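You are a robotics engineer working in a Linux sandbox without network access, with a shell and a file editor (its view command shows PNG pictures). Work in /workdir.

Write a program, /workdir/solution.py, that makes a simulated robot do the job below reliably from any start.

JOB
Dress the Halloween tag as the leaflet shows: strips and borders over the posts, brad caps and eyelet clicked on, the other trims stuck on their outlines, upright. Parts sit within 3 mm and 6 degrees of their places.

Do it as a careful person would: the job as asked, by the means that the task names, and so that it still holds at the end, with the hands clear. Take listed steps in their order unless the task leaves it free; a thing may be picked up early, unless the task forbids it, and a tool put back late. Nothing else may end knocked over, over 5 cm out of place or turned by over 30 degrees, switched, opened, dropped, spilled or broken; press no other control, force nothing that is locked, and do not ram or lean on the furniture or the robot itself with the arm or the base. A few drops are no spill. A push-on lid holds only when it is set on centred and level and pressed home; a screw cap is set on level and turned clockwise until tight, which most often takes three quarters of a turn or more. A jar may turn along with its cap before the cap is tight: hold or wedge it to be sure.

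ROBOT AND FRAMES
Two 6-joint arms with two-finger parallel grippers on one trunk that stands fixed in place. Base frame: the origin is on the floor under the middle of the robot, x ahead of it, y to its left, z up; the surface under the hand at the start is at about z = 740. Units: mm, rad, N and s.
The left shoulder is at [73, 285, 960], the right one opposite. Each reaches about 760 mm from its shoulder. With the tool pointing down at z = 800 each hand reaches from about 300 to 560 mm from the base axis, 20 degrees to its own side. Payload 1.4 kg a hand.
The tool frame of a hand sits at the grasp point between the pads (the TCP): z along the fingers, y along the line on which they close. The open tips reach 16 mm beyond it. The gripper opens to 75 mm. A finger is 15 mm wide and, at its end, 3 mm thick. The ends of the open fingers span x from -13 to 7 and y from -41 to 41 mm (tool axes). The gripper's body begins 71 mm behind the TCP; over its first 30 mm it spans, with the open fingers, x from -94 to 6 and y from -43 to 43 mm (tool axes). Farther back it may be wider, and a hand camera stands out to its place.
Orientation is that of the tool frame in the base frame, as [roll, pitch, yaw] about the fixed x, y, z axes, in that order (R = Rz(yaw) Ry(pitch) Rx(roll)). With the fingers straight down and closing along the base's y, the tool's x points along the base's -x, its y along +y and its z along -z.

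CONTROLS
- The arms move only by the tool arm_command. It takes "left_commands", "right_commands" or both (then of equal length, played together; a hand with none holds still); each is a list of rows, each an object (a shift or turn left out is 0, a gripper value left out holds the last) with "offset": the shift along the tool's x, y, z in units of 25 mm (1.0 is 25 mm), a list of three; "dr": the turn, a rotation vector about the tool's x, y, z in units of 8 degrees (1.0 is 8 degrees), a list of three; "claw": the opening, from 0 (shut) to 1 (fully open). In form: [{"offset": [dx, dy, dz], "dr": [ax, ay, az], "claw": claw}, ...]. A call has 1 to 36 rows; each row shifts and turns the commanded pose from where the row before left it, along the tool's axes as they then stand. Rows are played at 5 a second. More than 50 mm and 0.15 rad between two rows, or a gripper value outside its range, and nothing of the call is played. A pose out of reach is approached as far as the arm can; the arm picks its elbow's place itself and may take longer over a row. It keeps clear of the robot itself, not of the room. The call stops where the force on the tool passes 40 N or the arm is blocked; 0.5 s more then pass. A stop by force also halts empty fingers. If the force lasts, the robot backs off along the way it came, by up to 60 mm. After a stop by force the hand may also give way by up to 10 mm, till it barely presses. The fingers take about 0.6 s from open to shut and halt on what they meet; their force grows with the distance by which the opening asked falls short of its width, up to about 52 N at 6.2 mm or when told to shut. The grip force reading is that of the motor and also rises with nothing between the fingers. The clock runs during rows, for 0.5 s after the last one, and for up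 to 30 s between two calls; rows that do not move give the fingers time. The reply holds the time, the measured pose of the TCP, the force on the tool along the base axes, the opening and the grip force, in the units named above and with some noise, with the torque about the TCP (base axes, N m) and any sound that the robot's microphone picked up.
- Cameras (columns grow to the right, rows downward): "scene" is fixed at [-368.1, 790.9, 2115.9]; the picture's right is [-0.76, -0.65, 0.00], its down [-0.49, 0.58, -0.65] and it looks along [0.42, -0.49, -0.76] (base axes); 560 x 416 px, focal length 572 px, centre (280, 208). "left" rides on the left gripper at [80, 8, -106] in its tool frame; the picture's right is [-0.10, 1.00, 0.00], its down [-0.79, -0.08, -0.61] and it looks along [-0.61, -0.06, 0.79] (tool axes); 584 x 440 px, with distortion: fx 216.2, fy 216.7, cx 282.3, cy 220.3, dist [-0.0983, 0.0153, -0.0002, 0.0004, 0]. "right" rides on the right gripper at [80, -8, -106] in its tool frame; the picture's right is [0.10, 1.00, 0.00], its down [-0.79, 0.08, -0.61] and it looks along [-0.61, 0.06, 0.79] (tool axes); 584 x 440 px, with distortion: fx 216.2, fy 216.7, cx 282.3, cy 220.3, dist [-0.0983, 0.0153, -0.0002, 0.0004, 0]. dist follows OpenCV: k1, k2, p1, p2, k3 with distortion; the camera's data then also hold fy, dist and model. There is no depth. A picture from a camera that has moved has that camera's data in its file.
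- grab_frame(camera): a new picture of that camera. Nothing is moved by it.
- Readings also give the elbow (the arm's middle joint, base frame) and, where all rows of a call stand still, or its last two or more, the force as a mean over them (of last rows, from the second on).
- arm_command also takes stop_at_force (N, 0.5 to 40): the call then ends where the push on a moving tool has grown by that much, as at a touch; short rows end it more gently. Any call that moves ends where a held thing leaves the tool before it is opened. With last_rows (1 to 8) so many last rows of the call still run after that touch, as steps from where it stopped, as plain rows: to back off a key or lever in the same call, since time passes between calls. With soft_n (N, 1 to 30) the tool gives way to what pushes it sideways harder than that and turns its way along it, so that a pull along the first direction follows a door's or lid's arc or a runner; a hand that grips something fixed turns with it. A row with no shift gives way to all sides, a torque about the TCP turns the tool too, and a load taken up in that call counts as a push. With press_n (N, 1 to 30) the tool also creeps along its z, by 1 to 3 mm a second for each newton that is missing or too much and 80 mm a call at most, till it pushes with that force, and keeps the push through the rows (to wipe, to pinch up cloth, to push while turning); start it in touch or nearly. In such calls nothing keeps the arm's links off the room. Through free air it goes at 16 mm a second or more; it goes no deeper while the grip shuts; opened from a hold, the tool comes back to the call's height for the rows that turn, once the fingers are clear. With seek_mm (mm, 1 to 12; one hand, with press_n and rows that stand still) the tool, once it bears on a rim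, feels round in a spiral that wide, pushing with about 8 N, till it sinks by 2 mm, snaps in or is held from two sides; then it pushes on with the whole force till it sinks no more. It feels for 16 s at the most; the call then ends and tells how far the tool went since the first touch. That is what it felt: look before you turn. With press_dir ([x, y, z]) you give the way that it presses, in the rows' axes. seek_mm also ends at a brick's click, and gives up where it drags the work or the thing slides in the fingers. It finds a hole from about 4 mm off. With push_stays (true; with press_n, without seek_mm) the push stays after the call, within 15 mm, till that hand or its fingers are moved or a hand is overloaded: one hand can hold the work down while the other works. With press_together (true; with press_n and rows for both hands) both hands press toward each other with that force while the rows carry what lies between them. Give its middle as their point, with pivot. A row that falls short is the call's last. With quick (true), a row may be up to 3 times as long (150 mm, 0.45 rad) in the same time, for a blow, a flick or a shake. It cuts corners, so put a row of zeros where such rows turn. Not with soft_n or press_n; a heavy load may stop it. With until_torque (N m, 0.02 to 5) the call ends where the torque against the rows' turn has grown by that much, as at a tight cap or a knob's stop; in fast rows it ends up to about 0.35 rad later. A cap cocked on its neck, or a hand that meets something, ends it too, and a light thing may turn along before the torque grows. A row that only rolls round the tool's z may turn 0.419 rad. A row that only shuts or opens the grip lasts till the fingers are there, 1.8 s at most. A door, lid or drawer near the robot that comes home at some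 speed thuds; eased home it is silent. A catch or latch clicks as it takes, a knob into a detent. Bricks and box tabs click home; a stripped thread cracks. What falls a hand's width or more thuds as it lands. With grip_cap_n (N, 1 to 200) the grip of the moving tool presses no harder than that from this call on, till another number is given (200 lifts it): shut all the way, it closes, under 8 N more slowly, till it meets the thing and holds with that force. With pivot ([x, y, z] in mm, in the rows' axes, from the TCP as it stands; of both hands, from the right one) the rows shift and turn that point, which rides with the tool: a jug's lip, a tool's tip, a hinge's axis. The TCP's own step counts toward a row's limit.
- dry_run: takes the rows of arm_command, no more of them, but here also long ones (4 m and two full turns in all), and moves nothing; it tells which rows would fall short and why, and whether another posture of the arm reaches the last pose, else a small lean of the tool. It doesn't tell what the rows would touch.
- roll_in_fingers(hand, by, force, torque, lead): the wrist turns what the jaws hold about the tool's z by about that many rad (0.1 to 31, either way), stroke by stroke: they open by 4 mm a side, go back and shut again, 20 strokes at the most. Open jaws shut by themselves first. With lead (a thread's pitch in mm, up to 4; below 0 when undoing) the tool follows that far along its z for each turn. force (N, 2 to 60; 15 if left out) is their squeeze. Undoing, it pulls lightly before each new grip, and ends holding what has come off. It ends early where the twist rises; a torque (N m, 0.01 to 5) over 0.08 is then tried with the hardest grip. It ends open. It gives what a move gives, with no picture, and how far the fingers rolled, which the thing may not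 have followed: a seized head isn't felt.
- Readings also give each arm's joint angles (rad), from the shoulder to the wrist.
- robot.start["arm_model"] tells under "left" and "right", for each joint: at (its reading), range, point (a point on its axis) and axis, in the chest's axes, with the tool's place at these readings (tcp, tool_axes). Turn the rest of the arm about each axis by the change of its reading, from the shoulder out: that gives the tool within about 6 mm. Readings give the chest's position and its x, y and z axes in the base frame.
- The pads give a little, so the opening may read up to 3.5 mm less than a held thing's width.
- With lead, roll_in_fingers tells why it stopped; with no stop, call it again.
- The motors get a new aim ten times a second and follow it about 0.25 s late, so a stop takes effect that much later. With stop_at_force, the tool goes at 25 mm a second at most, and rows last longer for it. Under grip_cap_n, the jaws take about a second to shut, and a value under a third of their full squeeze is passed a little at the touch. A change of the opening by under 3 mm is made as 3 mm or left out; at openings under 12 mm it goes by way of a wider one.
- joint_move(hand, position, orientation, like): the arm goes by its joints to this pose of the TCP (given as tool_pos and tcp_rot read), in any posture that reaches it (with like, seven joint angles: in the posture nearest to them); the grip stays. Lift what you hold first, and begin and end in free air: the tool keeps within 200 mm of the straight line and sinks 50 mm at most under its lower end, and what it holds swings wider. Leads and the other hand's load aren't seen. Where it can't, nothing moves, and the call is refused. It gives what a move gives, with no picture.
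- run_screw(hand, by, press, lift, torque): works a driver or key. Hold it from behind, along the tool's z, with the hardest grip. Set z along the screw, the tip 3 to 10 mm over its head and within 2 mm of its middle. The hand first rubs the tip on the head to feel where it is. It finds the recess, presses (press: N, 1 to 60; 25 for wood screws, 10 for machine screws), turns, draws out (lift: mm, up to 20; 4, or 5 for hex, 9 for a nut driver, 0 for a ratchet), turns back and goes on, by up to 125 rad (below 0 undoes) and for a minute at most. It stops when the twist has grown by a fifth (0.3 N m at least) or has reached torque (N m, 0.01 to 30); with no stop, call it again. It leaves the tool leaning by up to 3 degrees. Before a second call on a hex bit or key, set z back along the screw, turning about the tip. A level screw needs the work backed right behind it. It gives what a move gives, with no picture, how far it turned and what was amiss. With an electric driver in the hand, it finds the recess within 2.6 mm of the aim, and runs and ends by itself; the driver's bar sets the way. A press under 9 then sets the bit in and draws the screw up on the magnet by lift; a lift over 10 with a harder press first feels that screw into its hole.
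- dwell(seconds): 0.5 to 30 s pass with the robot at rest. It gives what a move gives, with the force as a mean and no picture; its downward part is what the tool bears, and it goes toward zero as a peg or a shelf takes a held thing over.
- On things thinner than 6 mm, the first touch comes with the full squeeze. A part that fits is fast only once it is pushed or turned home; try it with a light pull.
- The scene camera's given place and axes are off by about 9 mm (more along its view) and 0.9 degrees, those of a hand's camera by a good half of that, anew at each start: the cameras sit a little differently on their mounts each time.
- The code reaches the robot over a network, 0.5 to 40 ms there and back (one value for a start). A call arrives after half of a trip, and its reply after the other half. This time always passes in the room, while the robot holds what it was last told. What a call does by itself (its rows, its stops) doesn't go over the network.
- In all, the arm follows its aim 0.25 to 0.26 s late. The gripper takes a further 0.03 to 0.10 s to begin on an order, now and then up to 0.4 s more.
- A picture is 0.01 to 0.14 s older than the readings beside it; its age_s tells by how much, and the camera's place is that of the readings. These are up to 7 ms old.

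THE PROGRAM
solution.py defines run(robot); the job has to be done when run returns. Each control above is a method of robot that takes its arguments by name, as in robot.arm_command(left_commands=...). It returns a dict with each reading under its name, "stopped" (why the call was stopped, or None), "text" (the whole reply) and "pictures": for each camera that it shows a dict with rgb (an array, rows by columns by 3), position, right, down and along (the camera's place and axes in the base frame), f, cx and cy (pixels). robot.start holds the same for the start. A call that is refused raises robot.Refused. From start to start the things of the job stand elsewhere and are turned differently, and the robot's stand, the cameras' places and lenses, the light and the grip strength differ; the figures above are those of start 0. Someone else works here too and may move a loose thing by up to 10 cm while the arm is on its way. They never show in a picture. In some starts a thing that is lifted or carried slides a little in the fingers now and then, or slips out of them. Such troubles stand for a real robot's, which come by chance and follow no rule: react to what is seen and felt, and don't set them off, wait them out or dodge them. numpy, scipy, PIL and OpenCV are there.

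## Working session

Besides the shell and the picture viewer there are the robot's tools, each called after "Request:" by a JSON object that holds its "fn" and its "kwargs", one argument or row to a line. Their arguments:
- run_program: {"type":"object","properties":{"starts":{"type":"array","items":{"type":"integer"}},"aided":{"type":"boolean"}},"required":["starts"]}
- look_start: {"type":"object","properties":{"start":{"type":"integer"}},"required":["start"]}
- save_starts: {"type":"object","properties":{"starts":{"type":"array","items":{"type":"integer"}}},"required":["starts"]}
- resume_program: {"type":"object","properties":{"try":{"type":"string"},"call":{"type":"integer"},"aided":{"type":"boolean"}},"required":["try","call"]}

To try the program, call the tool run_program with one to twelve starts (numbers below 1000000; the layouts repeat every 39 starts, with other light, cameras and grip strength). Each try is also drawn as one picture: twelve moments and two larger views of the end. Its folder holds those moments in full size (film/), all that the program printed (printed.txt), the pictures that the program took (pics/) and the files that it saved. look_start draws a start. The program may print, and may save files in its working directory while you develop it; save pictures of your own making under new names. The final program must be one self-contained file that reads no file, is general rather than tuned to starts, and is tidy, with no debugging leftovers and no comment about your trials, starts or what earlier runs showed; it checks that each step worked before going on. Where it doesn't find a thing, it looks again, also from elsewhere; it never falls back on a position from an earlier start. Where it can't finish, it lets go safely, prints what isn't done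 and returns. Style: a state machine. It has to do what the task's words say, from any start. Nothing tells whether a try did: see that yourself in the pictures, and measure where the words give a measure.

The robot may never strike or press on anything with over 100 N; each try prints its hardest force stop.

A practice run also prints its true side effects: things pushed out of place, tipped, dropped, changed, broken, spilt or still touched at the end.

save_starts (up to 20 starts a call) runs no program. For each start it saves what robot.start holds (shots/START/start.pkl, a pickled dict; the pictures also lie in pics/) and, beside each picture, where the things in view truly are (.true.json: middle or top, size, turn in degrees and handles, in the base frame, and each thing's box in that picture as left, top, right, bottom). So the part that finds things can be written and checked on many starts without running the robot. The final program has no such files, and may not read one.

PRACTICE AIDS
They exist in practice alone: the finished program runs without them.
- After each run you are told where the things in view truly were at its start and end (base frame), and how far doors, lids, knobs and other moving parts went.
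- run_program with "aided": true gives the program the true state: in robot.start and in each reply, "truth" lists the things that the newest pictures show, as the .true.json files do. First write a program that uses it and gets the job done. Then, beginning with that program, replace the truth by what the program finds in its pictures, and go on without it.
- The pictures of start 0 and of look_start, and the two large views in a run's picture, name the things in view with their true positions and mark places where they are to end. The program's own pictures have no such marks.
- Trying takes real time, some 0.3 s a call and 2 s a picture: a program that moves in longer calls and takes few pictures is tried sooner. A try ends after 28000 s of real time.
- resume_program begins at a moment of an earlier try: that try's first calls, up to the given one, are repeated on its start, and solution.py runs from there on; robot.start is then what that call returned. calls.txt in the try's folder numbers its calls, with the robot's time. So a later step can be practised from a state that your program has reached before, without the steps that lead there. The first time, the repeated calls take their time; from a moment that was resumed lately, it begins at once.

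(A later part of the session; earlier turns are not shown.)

```bash
cd /workdir && cat src/h_job.py dev/trace.py dev/x1.py
```

```text
# ---------------------------------------------------------------- the job

class State(enum.Enum):
    WAKE = "find the tag and learn each arm's errors"
    CHOOSE = "take up the next place on the leaflet"
    SEARCH = "look for parts that are not known"
    APPROACH = "go over the part and find it anew"
    GRIP = "take it and see how it sits in the fingers"
    CARRY = "bring it over its place"
    SEAT = "lower it over its posts or into its hole"
    CLICK = "press it home"
    LAY = "lay it on its outline and press it on, or set it aside"
    RELEASE = "let go"
    CHECK = "see that it sits right"
    RECOVER = "get clear after a setback"
    INSPECT = "look over the whole tag"
    FINISH = "take the hands away and report"
    DONE = "nothing is left"


PARKS = {"left": (250, 480, 960), "right": (260, -370, 960)}        # in the base frame
# Poses for the left hand, mirrored for the right: place, yaw, tilt and roll in degrees.
TAG_SEEKING = (((340, 150, 920), -25, 10, 0), ((380, 200, 900), -60, 10, 0), ((340, 40, 920), 0, 10, 0))    # base frame
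LESSONS = (((-70, 150, 140), -10, -5, 0), ((-100, 170, 80), -85, 5, 0), ((0, 30, 55), -60, 20, 0),
           ((-20, 30, 55), 0, 15, 0), ((-40, 10, 55), -35, -10, 15))
LOOKOUTS = at_height([*itertools.product((-150, -10, 130), (-380, -240, -100, 70, 230)), (215, -290)], BOARD_Z)
HOPS = ((0, 0), (0, 0), (1.6, 0), (-1.6, 0), (0, 1.4), (0, -1.4), (3, 0), (-3, 0))      # along and across the camera's view
RAMP = np.array([0.3, 0.55, 0.8, 1, 1, 1, 0.6, 0.2, 0])
SLIDING = (3.0, 0.8, 3.0), (1.5, 6.0, 1.5)      # how far a part may slide in the fingers, mm and degrees
TRIES = 24              # approaches for one place


def mirror_pose(arm, place, yaw, tilt, roll):
    side = -arm.sign
    return frame(np.multiply(place, (1, side, 1)), tool_turn(side * yaw * DEG, tilt * DEG, side * roll * DEG))


def hover_over(tool, load=NO_POINTS):
    return raised(shifted(tool, EZ * HOVER), np.r_[FINGERTIP, BODY_SKIN, load], POST_HEIGHT + 7)


def heading_of(tool):
    return math.atan2(-tool[0, 1], tool[1, 1])


class Job:
    """The state machine: one method for each state, which gives the next."""

    def __init__(self, robot):
        self.robot, self.arms = robot, [Arm(robot, "left"), Arm(robot, "right")]
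        self.bench, self.places = Bench(), leaflet()
        self.bench.items = [Item(kind, flat(x, y, STAND_Z)) for kind, x, y in STANDS]
        self.missing, self.lookouts, self.rounds, self.setbacks = [], [], 0, 0
        self.arm, self.awake = self.arms[0], False
        self.place = self.item = self.plan = self.hold = self.goal = self.opening = None

    def run(self):
        state = State.WAKE
        while state is not State.DONE:
            try:
                state = getattr(self, state.name.lower())()
            except (Setback, self.robot.Refused) as why:
                print(f"Setback in {state.name.lower()}: {why}")
                self.setbacks += 1
                state = State.RECOVER if self.setbacks < 60 and state is not State.FINISH else State.FINISH

    # -- moving and looking

    def load(self):
        return carry(self.hold.pose, self.item.kind.corners) if self.hold else NO_POINTS

    def move(self, arm, pose, gap=None):
        """Take a hand over everything to a pose."""
        self.arm = arm
        relief = Relief(self.bench.bodies(but=self.hold and self.item), arm.base())
        goals = route(arm, relief, arm.pose, pose, max(arm.gap, gap or 0), self.load())
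        if not goals or not arm.allows(goals):
            raise Setback(f"the {arm.side} hand has no way there")
        arm.follow(goals, gap, rest=1)
        if abs(arm.q - goals[-1]).max() > 0.03:
            arm.aim_known = False
            arm.renew_aim()

    def park(self, arm):
        if not arm.parked:
            self.move(arm, arm.base() @ frame(PARKS[arm.side], tool_turn(-arm.sign * 25 * DEG, 10 * DEG)))
            arm.parked = True

    def travel(self, arm, pose, gap=None):
        """The other hand makes way, then this one goes."""
        self.park(self.arms[arm is self.arms[0]])
        self.move(arm, pose, gap)

    def look(self, learn=True, search=0):
        """A picture from the working hand, set right by the tag where that is in view."""
        view = self.arm.snap()
        if self.hold:
            self.item.pose = self.arm.pose @ self.hold.pose
        view.heed(self.bench.blockers())
        view.anchored = self.arm.see_tag(view, search, learn) is not None
        return view

    def look_at(self, point, turn=0):
        arm, pose = viewpoint(self.arms, Relief(self.bench.bodies(), self.arm.base()), point, turn)
        if arm is None:
            return None
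        self.travel(arm, pose, FULL_GAP)
        return self.look()

    def see_hold(self, mm, degrees, learn=True):
        """Look how the part sits in the fingers; the scatter is along the view, across it and in height."""
        view = self.look(learn)
        tool = view.pose @ inv(self.arm.mount())
        self.item.pose = tool @ self.hold.pose
        fit = self.bench.fit(view, self.item, level_spread(self.item.pose, mm, degrees, heading_of(tool)), 4.0)
        if fit.score < 0.7 or not fit.sure:
            slid = self.bench.fit(view, self.item, level_spread(self.item.pose, *SLIDING, heading_of(tool)), 6.0)
            fit = slid if slid.sure and (slid.score > fit.score + 0.12 or not fit.sure) else fit
        if fit.sure:
            self.item.pose, self.hold = fit.pose, Hold(inv(tool) @ fit.pose, self.hold.width)
        return fit.sure

    def still_held(self):
        if abs(self.arm.gap - self.hold.width + 1) > 3:
            raise Setback(f"the {self.item.kind.name} is not between the fingers")

    def align(self, pose):
        """Bring the held part to a pose in the air, as closely as the arm can."""
        arm, kind = self.arm, self.item.kind
        arm.glide(pose @ inv(self.hold.pose))
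        arm.steer(pose @ inv(self.hold.pose), carry(self.hold.pose, kind.anchors), 1.0, 1.2, 4)
        self.still_held()
        self.see_hold(0.3, 0.4)
        arm.steer(pose @ inv(self.hold.pose), carry(self.hold.pose, kind.anchors), 0.7, 1.0, 6)

    def new_round(self, near):
        """List the points to look at for parts, beginning with this one."""
        self.lookouts = [near, *sorted(LOOKOUTS, key=lambda point: norm(point - near))]
        self.rounds += 1

    def lose(self, item):
        self.bench.items = [other for other in self.bench.items if other is not item]
        self.missing += [item] * (not item.kind.round)
        self.new_round(np.r_[item.middle[:2], BOARD_Z])

    def fault(self, view, place):
        """By how much a placed part is off, as a share of what is allowed; None if it cannot be seen."""
        item = place.item
        fit = self.bench.fit(view, item, level_spread(item.pose, (2, 2, 1.5 if place.fix is Fix.POSTS else 0.4), 2.5), 3.5)
        if not (fit.sure and view.anchored):
            return None
        item.pose = fit.pose
        turn = lean_of(fit.pose) if item.kind.round else norm(rotvec(inv(place.pose) @ fit.pose))
        high = (carry(fit.pose, item.kind.anchors) - carry(place.pose, item.kind.anchors))[:, 2].max()
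        share = max(norm((fit.pose - place.pose)[:2, 3]) / 3, turn / (6 * DEG), high / 3)
        return share / 1.8 if place.fix is Fix.POSTS else share     # on its posts, a part cannot be a little off

    # -- the states

    def wake(self):
        found = {}
        for arm in self.arms:
            picture = self.robot.start["pictures"][arm.side]
            arm.see_fingers(picture)
            view = View(picture)
            view.pose, view.hand = arm.camera(), hand_blockers(arm.pose, arm.gap)
            found[arm] = arm.see_tag(view, 200) is not None
        for arm in self.arms:
            for pose in TAG_SEEKING:
                if not found[arm]:
                    self.travel(arm, arm.base() @ mirror_pose(arm, *pose))
                    found[arm] = self.look(search=200).anchored
            if not found[arm]:
                print(f"The {arm.side} hand cannot find the tag.")
                return State.FINISH
            for count, lesson in enumerate(LESSONS):
                pose, home = mirror_pose(arm, *lesson), carry(arm.base(), (350, -220 * arm.sign, 880))
                poses = (shifted(pose, unit(home - pose[:3, 3]) * step) for step in range(0, 220, 18))
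                relief = Relief(self.bench.bodies(), arm.base())
                for pose in poses:
                    if arm.joints_for(pose, 0.08) is not None and relief.room(pose, FULL_GAP, 5) > 5:
                        self.travel(arm, pose)
                        view = self.look(search=60 * (count < 2))
                        if view.anchored:
                            self.bench.notice(view)
                        break
        self.awake = True
        self.new_round(np.array([-90.0, -270.0, BOARD_Z]))
        return State.CHOOSE

    def choose(self):
        todo = [place for place in self.places if place.item is None]
        if not todo or todo[0].tries >= TRIES:
            return State.FINISH if todo else State.INSPECT
        self.place = place = todo[0]
        kinds = [place.kind for place in todo]
        if self.lookouts and any(len(self.bench.loose(kind)) < kinds.count(kind) for kind in kinds):
            return State.SEARCH
        self.lookouts, items = [], sorted(self.bench.loose(place.kind), key=lambda item: norm(item.middle - place.pose[:3, 3]))
        for self.item in items:
            self.plan = Planner(self.arms, self.bench, self.item).plan(place)
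            if self.plan:
                return State.APPROACH
        print(f"No {place.kind.name} is in {'reach' if items else 'sight'}; looking again.")
        place.tries += TRIES // 4
        for item in items:
            self.lose(item)
        if not items:
            self.new_round(place.pose[:3, 3])
        return State.CHOOSE

    def search(self):
        point = self.lookouts.pop(0)
        view = self.look_at(point, (0, 0, 60, -60)[self.rounds % 4])
        if view:
            for item in list(self.missing):
                pose = self.bench.seek(view, item, point)
                if pose is not None:
                    item.pose = pose
                    self.missing.remove(item)
                    self.bench.items.append(item)
            self.bench.notice(view)
        return State.CHOOSE

    def approach(self):
        item, old = self.item, self.plan
        self.place.tries += 1
        self.travel(old.arm, hover_over(old.pick.tool), old.pick.gap)
        if not self.bench.confirm(self.look(), item) or item.kind is not self.place.kind:
            print(f"The {self.place.kind.name} is not where it was.")
            if item.kind is self.place.kind:
                item.failed.append(old.pick.tool)
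                self.lose(item)
            return State.CHOOSE
        planner = Planner(self.arms, self.bench, item)
        self.plan = plan = planner.again(old, self.place)
        if plan is None or self.place.tries > TRIES:
            return State.CHOOSE
        change = inv(old.pick.tool) @ plan.pick.tool
        return State.GRIP if plan.arm is old.arm and norm(change[:3, 3]) < 14 and norm(rotvec(change)) < 17 * DEG else State.APPROACH

    def grip(self):
        arm, item, tool, hold = self.arm, self.item, self.plan.pick.tool, self.plan.hold
        pads = np.array([(0, side * hold.width / 2, TIP) for side in (1, -1)])
        arm.glide(shifted(tool, EZ * 18), pitch=5, gap=self.plan.pick.gap)
        arm.steer(shifted(tool, EZ * 18), pads, 2.0, 6.0)
        arm.glide(tool)
        arm.steer(tool, pads, 1.2, 0.6)
        item.pose = tool @ hold.pose
        fit = self.bench.fit(self.look(learn=False), item, level_spread(item.pose, (2, 2, 0.4), 1.0), 3.0)
        if fit.sure:
            tool = shifted(tool, (fit.pose[:3, 3] - item.pose[:3, 3]) * (1, 1, 0))
            arm.steer(tool, pads, 1.8, 0.8)
        slip = (tool[:3, 3] - arm.pose[:3, 3]) @ tool[:3, :3] * (1, 0, 1)
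        arm.grip(0, item.kind.squeeze)
        if abs(arm.gap - hold.width + 1) > 3:
            raise Setback(f"the fingers have not closed on the {item.kind.name}")
        self.hold = Hold(shifted(hold.pose, slip), hold.width)
        arm.glide(shifted(arm.pose, EZ * 8), pitch=2.5)
        arm.glide(hover_over(tool, self.load()), pitch=5)
        self.still_held()
        self.see_hold((1.5, 0.7, 0.7), (1.0, 2.5, 1.0))
        return State.CARRY

    def carry(self):
        arm, before = self.arm, self.hold
        planner = Planner(self.arms, self.bench, self.item)
        put = planner.put(arm, self.hold, self.plan.place, -0.3)
        if put is None:
            raise Setback(f"the {self.item.kind.name} sits badly in the fingers")
        self.goal, self.opening = put.tool @ self.hold.pose, put.gap
        self.travel(arm, hover_over(put.tool, self.load()))
        self.still_held()
        self.see_hold(0.5, 0.7)
        change = inv(before.pose) @ self.hold.pose
        if norm(change[:3, 3]) > 2 or norm(rotvec(change)) > 3 * DEG:
            return State.CARRY
        return State.SEAT if self.plan.place.fix in (Fix.POSTS, Fix.CLICK) else State.LAY

    def seat(self):
        arm, kind = self.arm, self.item.kind
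        top, arm.snapped = 0.0 if kind is EYELET else POST_HEIGHT, False
        for hop in HOPS:
            goal = shifted(self.goal, rot(EZ * heading_of(arm.pose)) @ (*hop, 0))
            self.align(shifted(goal, EZ * (top + 1.8 - carry(goal, kind.anchors)[:, 2].min())))
            arm.glide(goal @ inv(self.hold.pose), pitch=1.0, rest=1)
            for pressed in (False, True):
                if pressed:
                    arm.push(carry(self.hold.pose, kind.anchors.mean(0)), (3, 5, 5, 2))
                self.still_held()
                self.see_hold(0.4, (0.7, 0.7 if kind.round else 3.0, 0.7), learn=False)
                if arm.snapped or carry(self.item.pose, kind.anchors)[:, 2].max() < top - (2.0 if pressed else 3.0):
                    return State.CLICK if self.plan.place.fix is Fix.CLICK else State.RELEASE
            arm.glide(shifted(arm.pose, EZ * 4))
        raise Setback(f"the {kind.name} does not go {Fix.POSTS.value if top else 'into its hole'}")

    def click(self):
        for force in (24, 28, 32) if self.item.kind is EYELET else (19, 23, 27):
            if not self.arm.snapped:
                self.arm.push(carry(self.hold.pose, self.item.kind.middle), RAMP * force)
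        if not self.arm.snapped:
            raise Setback(f"the {self.item.kind.name} does not click")
        return State.RELEASE

    def lay(self):
        arm, kind = self.arm, self.item.kind
        if self.plan.place.fix is Fix.NONE:
            arm.glide(shifted(self.goal, EZ * 4) @ inv(self.hold.pose), pitch=4)
            arm.glide(shifted(self.goal, EZ * -0.7) @ inv(self.hold.pose), pitch=1.5, rest=1)
            return State.RELEASE
        for last in (False, False, True):
            self.align(shifted(self.goal, EZ * 2.2))
            arm.glide(shifted(self.goal, -EZ) @ inv(self.hold.pose), pitch=1.0, rest=1)
            self.still_held()
            self.see_hold(0.3, 0.5, learn=False)
            if last or norm((self.item.pose - self.goal)[:2, 3]) < 1.5:
                break
        arm.push(carry(self.hold.pose, kind.middle), (2, 4, 6, 6, 3, 1))
        return State.RELEASE

    def release(self):
        arm, place = self.arm, self.plan.place
        self.still_held()
        arm.play([arm.q])
        self.hold = None
        self.item.pose = self.goal if place.fix is Fix.NONE else place.pose
        arm.grip(self.opening)
        arm.glide(shifted(arm.pose, EZ * 12), pitch=2.5)
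        arm.glide(hover_over(arm.pose), pitch=6, rest=1)
        if place.fix is Fix.NONE:
            self.item.distance = math.inf
            self.bench.notice(self.look())
            if self.item not in self.bench.items:
                self.lose(self.item)
            return State.CHOOSE
        place.item, self.item.placed = self.item, True
        return State.CHOOSE if place.fix is Fix.CLICK else State.CHECK

    def check(self):
        place, item = self.place, self.item
        fault = self.fault(self.look(), place) if self.arm.pose[2, 2] < -0.88 else None
        for turn in (0, 60):
            if fault is None or turn == 0 and fault > 0.55:
                view = self.look_at(place.pose[:3, 3], turn)
                fault = view and self.fault(view, place)
        if fault is None or fault > (0.75 if place.tries < 6 else 0.9):
            print(f"The {item.kind.name} is not right; taking it again.")
            place.item, item.placed = None, False
        return State.CHOOSE

    def recover(self):
        arm = self.arm
        if self.item and self.plan:
            self.item.failed.append(self.goal @ inv(self.hold.pose) if self.hold and self.goal is not None else self.plan.pick.tool)
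        if self.hold and abs(arm.gap - self.hold.width + 1) > 3:
            self.item.pose, self.hold = arm.pose @ self.hold.pose, None
            self.lose(self.item)
        if not self.hold and self.plan and arm.gap < self.plan.pick.gap - 3:
            arm.grip(self.plan.pick.gap)
        arm.glide(hover_over(shifted(arm.pose, EZ * (8 - HOVER)), self.load()), pitch=4)
        arm.renew_aim()
        if not self.hold:
            return State.CHOOSE if self.awake else State.WAKE
        self.still_held()
        self.see_hold(2.0, 8.0)
        self.item.pose = arm.pose @ self.hold.pose
        plan = Planner(self.arms, self.bench, self.item).aside(arm, self.hold, self.place)
        if plan is None:
            return State.FINISH
        self.plan = replace(plan, pick=self.plan.pick)
        return State.CARRY

    def inspect(self):
        faults = {}
        for point in ((-50, 0, 0), (30, 0, 0)):
            view = self.look_at(np.array(point, float))
            for place in self.places:
                fault = view and place.fix is Fix.GLUE and self.fault(view, place)
                faults.setdefault(place, []).extend([fault] if fault else [])
        for place, found in faults.items():
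            if place.fix is Fix.GLUE and (not found or np.mean(found) > 0.9):
                print(f"The {place.kind.name} has moved; taking it again.")
                place.item.placed, place.item = False, None
        return State.FINISH if all(place.item for place in self.places) else State.CHOOSE

    def finish(self):
        for arm in self.arms:
            with contextlib.suppress(Setback, self.robot.Refused):
                if self.hold and arm is self.arm:
                    room = Relief(self.bench.bodies(but=self.item)).over(carry(arm.pose, np.r_[self.load(), FINGERTIP]))
                    arm.glide(shifted(arm.pose, -EZ * room))
                    arm.grip(self.hold.width + 8)
                    self.hold = None
                    arm.glide(hover_over(arm.pose))
        for arm in self.arms:
            with contextlib.suppress(Setback, self.robot.Refused):
                self.park(arm)
        undone = [place for place in self.places if place.item is None]
        print("\n".join(f"Not done: the {place.kind.name} is not {place.fix.value}." for place in undone) or "The tag is dressed.")
        return State.DONE


def run(robot):
    Job(robot).run()


# ---- development wrapper
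import os,re,sys,time,pickle,builtins,traceback
np.set_printoptions(precision=1,suppress=True,linewidth=220)
LOGF=open('trace.txt','w'); VIEWS=[]; SUM=[]; T0=time.time(); CTX={}
def log(*a): builtins.print(*a,file=LOGF,flush=True)
def print(*a): log('!!',*a); SUM.append(' '.join(map(str,a))[:150])
def ytr(T):
    y=T[:3,1]; roll=math.asin(y[2]); yaw=math.atan2(-y[0],y[1]); M=(spin(2,yaw)@spin(0,roll)).T@T[:3,:3]; return '%d/%d/%d'%(round(yaw/DEG),round(math.atan2(M[0,2],-M[2,2])/DEG),round(roll/DEG))
def six(T): return untwist(T)*(1,1,1,57.3,57.3,57.3)
class Robo:
    def __init__(s,r): s.r=r; s.start=r.start; s.Refused=r.Refused; s.n=0; s.t=0; s.truth=None
    def __getattr__(s,name):
        def call(**k):
            if time.time()-T0>LIMIT: raise TimeoutError
            s.n+=1; t=time.time(); r=getattr(s.r,name)(**k)
            if r.get('truth') and name=='grab_frame': s.truth=r['truth']
            if name in('arm_command','joint_move'):
                dt=r['t']-s.t; s.t=r['t']; h=[l for l in r['text'].splitlines() if l.startswith('heard')]
                if h or r['stopped']: log('   call',s.n,h,r['stopped'])
                if time.time()-t>25*dt+20: log('   SLOW call',s.n,'%.0f s for %.1f'%(time.time()-t,dt))
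            if name=='dry_run' and 'every row is in reach' not in r['text']: log('   dry',r['text'][:300])
            return r
        return call
def wrap(cls,name,after):
    f=getattr(cls,name)
    def g(s,*a,**k):
        r=f(s,*a,**k); after(s,r,*a,**k); return r
    setattr(cls,name,g)
def truth_of(job,item):
    if not job.robot.truth or 'org' not in CTX: return ''
    T=[(norm(np.array(t['centre'])-CTX['org']-item.middle),t) for t in job.robot.truth if t['name'].split()[-1]==item.kind.name.split()[-1]]
    if not T: return ''
    t=min(T,key=first)[1]; mid=EZ*(11 if item.kind is EYELET else item.kind.height/2)
    return 'TRUE-est %s yaw %d tilt %d'%(np.array(t['centre'])-CTX['org']-carry(item.pose,mid),t['yaw'],t['tilt'])
def after_look(job,view,*a,**k):
    VIEWS.append(dict(n=job.robot.n,side=job.arm.side,state=CTX['state'],pose=view.pose.copy(),focal=view.focal,centre=view.centre,dist=view.dist,mount=job.arm.mount(),gap=job.arm.gap,tool=job.arm.pose,anchored=view.anchored,
        items=[(i.kind.name,i.pose.copy(),i.placed) for i in job.bench.items],held=job.hold and job.item.kind.name,fits=[]))
    log('   look #%d %s tag=%s tool %s %s'%(job.robot.n,job.arm.side[0],CTX.get('tag'),job.arm.pose[:3,3],ytr(job.arm.pose)))
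wrap(Job,'look',after_look)
_st=Arm.see_tag
def see_tag(s,view,*a,**k):
    before=view.pose@inv(s.mount()); f=_st(s,view,*a,**k); d=carry(view.pose@inv(s.mount()),(0,0,TIP))-carry(before,(0,0,TIP))
    CTX['tag']=f and '%.2f/%d d%s'%(f.score,f.count,d); return f
Arm.see_tag=see_tag
def after_fit(b,f,view,item,cov,slack):
    if VIEWS: VIEWS[-1]['fits'].append((item.kind.name,f.pose.copy(),f.score,f.count))
    log('     fit %s %.2f/%.2f/%d moved %s -> %s lean %.1f yaw %.1f'%(item.kind.name,f.score,f.weakest,f.count,f.pose[:3,3]-item.pose[:3,3],f.pose[:3,3],lean_of(f.pose)/DEG,yaw_of(f.pose)/DEG))
wrap(Bench,'fit',after_fit)
wrap(Bench,'confirm',lambda b,r,view,item:log('     confirm',r,item.kind.name,item.pose[:3,3],'lean %.0f yaw %.0f'%(lean_of(item.pose)/DEG,(math.atan2(item.pose[1,2],item.pose[0,2]) if item.kind.round else yaw_of(item.pose))/DEG),truth_of(CTX['job'],item)))
wrap(Job,'see_hold',lambda j,r,*a,**k:log('     hold',r,six(j.hold.pose)[:3],'anchors',carry(j.item.pose,j.item.kind.anchors)[:2].ravel(),'gap',j.arm.gap,truth_of(j,j.item)))
wrap(Job,'fault',lambda j,r,view,place:log('     fault',place.kind.name,r and round(r,2),truth_of(j,place.item)))
_steer=Arm.steer
def steer(s,pose,points=FINGERTIP,*a):
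    n=s.robot.n; m=s.miss(pose,points); _steer(s,pose,points,*a); log('     steer %d: %s -> %s'%(s.robot.n-n,np.array(m),np.array(s.miss(pose,points))))
Arm.steer=steer
def state_wrap(name):
    f=getattr(Job,name)
    def g(j):
        CTX['state']=name; CTX['job']=j; x=''
        if name=='approach': p=j.plan; x='%s %s at %s %s gap %.0f cost %.1f to %s %s'%(j.item.kind.name,p.arm.side,p.pick.tool[:3,3],ytr(p.pick.tool),p.pick.gap,p.cost,p.place.fix.name,p.place.pose[:3,3])
        if name in('seat','lay'): x='goal %s %s open %.0f'%(j.goal[:3,3],ytr(j.goal@inv(j.hold.pose)),j.opening)
        if name=='choose': x=' '.join('%s(%d,%d,%d)'%(i.kind.name[:3],*i.pose[:2,3],lean_of(i.pose)/DEG) for i in j.bench.items if i.kind.round and not i.placed); x=x*(x!=CTX.get('x')); CTX['x']=x or CTX.get('x')
        log('[%d t%.0f r%.0f c%.0f] %s %s'%(j.robot.n,j.robot.t,time.time()-T0,time.process_time(),name.upper(),x)); return f(j)
    setattr(Job,name,g)
MOVES=[]
_play=Arm.play
def play(s,aims,gap=None,**k):
    d=dict(n=s.robot.n,side=s.side,q0=s.q.copy(),aim0=s.aim.copy(),aims=np.array(aims),state=CTX.get('state'),gap=s.gap,t0=s.robot.t); MOVES.append(d); t=time.time()
    try: _play(s,aims,gap,**k)
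    finally: d.update(q1=s.q.copy(),real=time.time()-t,t1=s.robot.t,force=s.reply[s.side+'_force'],stopped=s.reply.get('stopped'))
Arm.play=play
_choose=Job.choose
def choose(j):
    todo=[p for p in j.places if p.item is None]
    if todo and todo[0].tries>=DEVTRIES:
        print('DEV skip',todo[0].kind.name); j.places.remove(todo[0]); SKIPPED.append(todo[0].kind.name)
    return _choose(j)
Job.choose=choose; SKIPPED=[]; DEVTRIES=9
for st in State:
    if st is not State.DONE: state_wrap(st.name.lower())
LIMIT=2100
def run(robot):
    m=re.search(r'start(\d+)',os.getcwd()); sys.path.insert(0,'/workdir/tools')
    if m:
        from lay import ORG
        CTX['org']=ORG[int(m.group(1))%39]
    job=Job(Robo(robot)); CTX['start']=int(m.group(1)) if m else 0
    if 'setup' in globals(): setup(job,CTX['start'])
    try: job.run()
    except TimeoutError: SUM.insert(0,'TIMEOUT')
    except Exception: log(traceback.format_exc()); SUM.append(traceback.format_exc()[-600:])
    finally:
        pickle.dump(VIEWS,open('views.pkl','wb')); pickle.dump(MOVES,open('moves.pkl','wb'))
        builtins.print('\n'.join([k+(' x%d'%SUM.count(k))*(SUM.count(k)>1) for k in dict.fromkeys(SUM)][:10])); builtins.print('calls %d sim %.0f real %.0f cpu %.0f'%(job.robot.n,job.robot.t,time.time()-T0,time.process_time()),'tries',[p.tries for p in job.places])
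LIMIT=700
def speed(j,tag):
    t=time.time(); j.robot.dwell(seconds=0.6); print('%s %.0f'%(tag,(time.time()-t)/0.6))
def touch(j,force):
    arm=j.arm; p=j.place; top=p.pose[2,3]+p.kind.height
    T=frame((*p.pose[:2,3],top+TIP+2),tool_turn(heading_of(arm.pose)))
    arm.glide(shifted(T,EZ*8),pitch=8,gap=6); arm.glide(shifted(T,-EZ*3.5),pitch=2); speed(j,'touching')
    if force: arm.push(np.array([0,0,TIP]),np.array([.5,1,1,.3])*force)
    arm.glide(shifted(T,EZ*20),pitch=8); speed(j,'after touch')
    j.fault(j.look(),p)
def setup(job,start):
    k=start//39
    name=['cat','cat','cat','poison','orange','venom','bat','poison'][k]
    job.places=[p for p in job.places if p.kind.name.startswith(name)]
    if name=='bat': job.places[0].pose=flat(30,0,0)
    _push=Arm.push
    if k==1: Arm.push=lambda s,p,f: None
    if k in(2,7): Arm.push=lambda s,p,f: _push(s,p,np.array(f)*3)
    def check(j):
        j.fault(j.look(),j.place); speed(j,name+' laid'); speed(j,'again'); touch(j,0); touch(j,10); return State.DONE
    Job.check=check
```

```bash
cd /workdir && cat tools/rp.py tools/lib.py tools/tl.py tools/m1.py tools/m2.py tools/g1.py tools/lay.py; ls runs | tail -40; nproc; free -g
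```

```text
from lib import *
KINDS={k.name:k for k in (STRIP,BONES,PUMPKINS,CAT,BAT,POISON,VENOM,*ROSETTES,CAP,EYELET)}
class Run:
    def __init__(s,name):
        s.dir=sorted(glob.glob(f'/workdir/runs/{name}*'))[0]; s.V=pickle.load(open(s.dir+'/views.pkl','rb'))
        P=[p for p in sorted(glob.glob(s.dir+'/pics/*.png'),key=lambda p:int(p.split('/')[-1].split('_')[0])) if '/000_' not in p]
        for v,p in zip(s.V,P): v['png']=p; assert v['side'] in p,(p,v['n'])
        s.N={v['n']:v for v in s.V}
    def view(s,n):
        d=s.N[n]; v=mkview(dict(d,rgb=cv2.imread(d['png'])[...,::-1])); v.anchored=d['anchored']
        v.tool=v.pose@inv(d['mount']); v.hand=hand_blockers(v.tool,d['gap']); v.d=d
        v.bench=Bench(); v.bench.items=[Item(KINDS[k],p.copy(),placed=pl) for k,p,pl in d['items']]
        return v
    def shown(s,n,scale=3,crop=None):
        v=s.view(n); f=v.d['fits']
        it=[(KINDS[k].shape,p) for k,p,sc,c in f[-1:]]
        return label(draw(v,it,scale,crop),'%d %s'%(n,v.d['state']))
def ytr(T):
    y=T[:3,1]; roll=math.asin(y[2]); yaw=math.atan2(-y[0],y[1]); M=(spin(2,yaw)@spin(0,roll)).T@T[:3,:3]; return '%d/%d/%d'%(round(yaw/DEG),round(math.atan2(M[0,2],-M[2,2])/DEG),round(roll/DEG))
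import sys,glob,pickle,time
sys.path.insert(0,'/workdir/tools')
src=''.join(open(f).read() for f in sorted(glob.glob('/workdir/src/*.py')))
open('/workdir/tmp/_lib.py','w').write(src)
exec(compile(src,'/workdir/tmp/_lib.py','exec'))
np.set_printoptions(precision=2,suppress=True,linewidth=200)
def save(f,im): cv2.imwrite(f,np.clip(im,0,255).astype(np.uint8)[...,::-1] if im.ndim==3 else np.clip(im,0,255).astype(np.uint8))
def draw(view,items,s=3,crop=None,reach=1.5):
    im=cv2.resize(np.clip(view.rgb,0,255).astype(np.uint8),None,fx=s,fy=s,interpolation=cv2.INTER_CUBIC); allp=[]
    for shape,pose in items:
        rows=view.probes(shape,pose)
        if not len(rows): continue
        off,_,con,us=view.measure(rows,pose,reach); px=view.project(carry(pose,rows[:,:3])); allp.append(px)
        for p,o,c,u in zip(px,off,con,us):
            col=(0,255,0) if abs(o)<.8 and c>shape.contrast*.7 else (255,0,0) if u else (0,128,255)
            cv2.circle(im,tuple(int(round(v)) for v in ((p+.5)*s-.5)*4),4,col,-1,cv2.LINE_AA,2)
    if crop is not None:
        if len(crop)==2:
            c=np.concatenate(allp).mean(0) if allp else (292,150); x0=int(np.clip(c[0]-crop[0]/2,0,584-crop[0])); y0=int(np.clip(c[1]-crop[1]/2,0,440-crop[1])); crop=(x0,y0,x0+crop[0],y0+crop[1])
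        im=im[crop[1]*s:crop[3]*s,crop[0]*s:crop[2]*s].copy()
    return im
def sheet(f,ims,cols):
    h=max(i.shape[0] for i in ims); w=max(i.shape[1] for i in ims); rows=-(-len(ims)//cols); M=np.zeros((rows*h,cols*w,3),np.uint8)
    for k,i in enumerate(ims): M[k//cols*h:k//cols*h+i.shape[0],k%cols*w:k%cols*w+i.shape[1]]=np.clip(i,0,255)
    save(f,M)
def label(im,t):
    im=np.ascontiguousarray(im); cv2.putText(im,str(t),(3,13),0,.45,(0,0,0),3); cv2.putText(im,str(t),(3,13),0,.45,(0,255,255),1); return im
def given(d):
    U,_,V=np.linalg.svd(np.array([d['right'],d['down'],d['along']]).T); return frame(d['position'],U@V)
def mkview(d):
    v=View(dict(rgb=d['rgb'],f=d['focal'][0],fy=d['focal'][1],cx=d['centre'][0]+.5,cy=d['centre'][1]+.5,dist=d['dist'])); v.pose=d['pose'].copy(); return v
gam=lambda im,g=.6:255*(np.clip(im,0,255)/255.)**g
big=lambda im,s:cv2.resize(np.asarray(im,np.float32),None,fx=s,fy=s,interpolation=cv2.INTER_CUBIC)
def planeview(v,origin,a,b,ra,rb,s,step=10,g=.6,marks=True):
    """columns along a (range ra), rows along b (range rb, increasing upward)"""
    A=np.arange(ra[0],ra[1],1/s); B=np.arange(rb[1],rb[0],-1/s)
    P=np.asarray(origin,float)+A[None,:,None]*np.asarray(a,float)+B[:,None,None]*np.asarray(b,float)
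    m=np.ascontiguousarray(gam(v.sample(v.project(P)),g).astype(np.uint8))
    if marks: gridon(m,ra,rb,s,step)
    return m
def gridon(m,ra,rb,s,step=10):
    for x in range(-(-ra[0]//step)*step,ra[1],step):
        c=int(round((x-ra[0])*s)); cv2.putText(m,str(x),(c-8,10),0,.35,(0,255,255),1)
        for y in range(-(-rb[0]//step)*step,rb[1],step):
            r=int(round((rb[1]-y)*s)); cv2.drawMarker(m,(c,r),(0,255,255),0,3); cv2.putText(m,str(y),(1,r+4),0,.35,(0,255,255),1)
    return m
import sys,re,glob
# timeline: one line for each part attempt
for d in sorted(glob.glob('/workdir/runs/'+sys.argv[1]+'*')):
    out=[]; last=None
    for l in open(d+'/trace.txt'):
        m=re.match(r'\[(\d+) t(\d+) r(\d+) c(\d+)\] APPROACH (\w+)',l)
        if m and m.group(5)!=last: out.append('%s t%s r%s'%(m.group(5)[:4],m.group(2),m.group(3))); last=m.group(5)
    print(d[-11:],' | '.join(out))
from lib import *
np.set_printoptions(precision=1,suppress=True,linewidth=200)
M=pickle.load(open(sorted(glob.glob('/workdir/runs/'+sys.argv[1]+'*/moves.pkl'))[0],'rb'))
for d in M:
    if int(sys.argv[2])<=d['n']<=int(sys.argv[3]):
        print('%3d %s %-7s rows %2d'%(d['n'],d['side'][0],d['state'][:7],len(d['aims'])),'moved',np.clip((d['q1']-d['q0'])*1e3,-99,99),'aim-q',(d['aims'][-1]-d['q1'])*1e3, 'q',(d['q1']*57.3).round() if d['state'] in('approach','carry') else '')
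from lib import *
np.set_printoptions(precision=1,suppress=True,linewidth=200)
for f in sorted(glob.glob('/workdir/runs/'+sys.argv[1]+'*/moves.pkl')):
    M=pickle.load(open(f,'rb'))
    for side in('left','right'):
        R=[[[],[]] for _ in range(6)]
        for d in M:
            if d['side']!=side or d['state'] in('lay','check','seat','click') or len(d['aims'])<4: continue
            A=d['aims']; A=A[:-1] if abs(A[-1]-A[-2]).max()<1e-9 else A
            if len(A)<4: continue
            for j in range(6):
                a,b=A[-1,j]-A[-2,j],A[-2,j]-A[-3,j]
                if a*b>0 and abs(a)>1e-3 and abs(a+b)>4e-3: R[j][int(a>0)].append((A[-1,j]-d['q1'][j])*1e3)
        print(f[14:26],side[0],' | '.join(' '.join('%5.1f±%3.1f(%d)'%(np.mean(r),np.std(r),len(r)) if r else '     -      ' for r in Rj) for Rj in R))
exec(open('/workdir/tools/lib.py').read()); from lay import LAY,ORG
class Rb:
    def __init__(s,n): s.start=pickle.load(open(f'/workdir/shots/{n}/start.pkl','rb'))
def setup(n):
    rb=Rb(0); arms=[Arm(rb,'right'),Arm(rb,'left')]
    for a in arms: a.from_base=inv(frame(ORG[n])); a.parked=True
    B=Bench(); B.items=[Item(k,flat(x,y,3)) for k,x,y in STANDS]; G=B.ground()
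    ros=sorted([t for t in LAY[n] if 'ros' in t['name']],key=lambda t:-t['centre'][1])
    for t in LAY[n]:
        c=np.array(t['centre'])-ORG[n]; lean=t['tilt']
        if 'ros' in t['name']:
            k=ROSETTES[[r is t for r in ros].index(True)]; st=min(((20,-170),(20,-230),(20,-290)),key=lambda s:norm(c[:2]-s)); d=c[:2]-st
            h=(0 if d[0]>0 else math.pi) if abs(d[0])>abs(d[1]) else math.pi/2*np.sign(d[1]); mid=6.5
        elif 'cap' in t['name']: k=CAP; h=math.pi; mid=6
        elif 'eye' in t['name']: k=EYELET; h=t['yaw']*DEG; mid=11
        else: continue
        R=tipped(lean,h); pose=frame(c-R@EZ*mid,R); pose[2,3]-=G.over(carry(pose,k.filling)); B.items.append(Item(k,pose))
    return arms,B
def ytr(T):
    y=T[:3,1]; roll=math.asin(y[2]); yaw=math.atan2(-y[0],y[1]); M=(spin(2,yaw)@spin(0,roll)).T@T[:3,:3]; return '%d/%d/%d'%(round(yaw/DEG),round(math.atan2(M[0,2],-M[2,2])/DEG),round(roll/DEG))
if __name__=='__main__':
  V=len(sys.argv)>2
  for n in eval(sys.argv[1]):
    arms,B=setup(n); out=[]; t0=time.time(); slow=0
    for place in leaflet():
        for k in range(4):
            t1=time.time(); plan=None
            for it in sorted(B.loose(place.kind),key=lambda i:norm(i.middle-place.pose[:3,3])):
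                P=Planner(arms,B,it); plan=P.plan(place)
                if plan: break
            slow=max(slow,time.time()-t1)
            if not plan: out.append('FAIL:'+place.kind.name); break
            put=P.put(plan.arm,plan.hold,plan.place); end=put.tool@plan.hold.pose
            txt='%s %s c%.1f %s>%s'%(place.kind.name[:4],plan.arm.side[0],plan.cost,ytr(plan.pick.tool),ytr(put.tool))
            if V: print(txt,'gaps',plan.pick.gap-plan.hold.width,put.gap-plan.hold.width,'costs %.1f %.1f %.1f'%(plan.hold.cost,plan.pick.cost,put.cost),'mid in tool',carry(plan.hold.pose,EZ*np.mean(place.kind.wall)),'end',end[:3,3],'lean %.0f'%(lean_of(end)/DEG),'t %.1f'%(time.time()-t1))
            it.pose=plan.place.pose
            if plan.place is place:
                it.placed=True
                if plan.cost>9: out.append(txt)
                break
            out.append('via(%d,%d,%d) '%(*it.pose[:2,3],lean_of(it.pose)/DEG)+txt)
    print(n,ORG[n][:2],'t %.0f/%.1f'%(time.time()-t0,slow),' | '.join(out),flush=True)
import json,pickle,numpy as np
LAY={}; ORG={}
for s in range(39):
    th={}
    for cam in('scene','left','right'):
        for t in json.load(open(f'/workdir/shots/{s}/pics/000_{cam}.true.json'))['things']: th[(t['name'],tuple(t['centre']))]=t
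    LAY[s]=list(th.values())
    c=[t for t in LAY[s] if 'cat' in t['name']][0]['centre']; ORG[s]=np.array([c[0]+40,c[1]-230,753.])
if __name__=='__main__':
  for s,T in LAY.items():
    o=ORG[s]
    f=lambda t:'%d,%d,%d'%tuple(np.array(t['centre'])-o)+(' t%d'%t['tilt'] if t['tilt']>3 and 'eyelet' not in t['name'] else '')+(' y%d t%d'%(t['yaw'],t['tilt']) if 'eyelet' in t['name'] else '')
    print(s,o[:2].astype(int),'R:',' | '.join(f(t) for t in T if 'rosette' in t['name']),' C:',' | '.join(f(t) for t in T if 'cap' in t['name']),' E:',' | '.join(f(t) for t in T if 'eyelet' in t['name']))
023_start195
023_start234
023_start273
023_start39
023_start78
024_start0
024_start1
024_start2
024_start3
025_start1
026_start1
026_start2
026_start5
026_start6
027_start12
027_start16
027_start2
027_start20
027_start22
027_start31
027_start4
027_start7
028_start4
029_start4
030_start0
031_start0
031_start1
031_start2
031_start20
031_start3
031_start5
031_start6
031_start7
032_start0
032_start117
032_start156
032_start273
032_start39
032_start78
033_start0
2
               total        used        free      shared  buff/cache   available
Mem:               3           0           3           0           0           3
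Swap:              0           0           0
```

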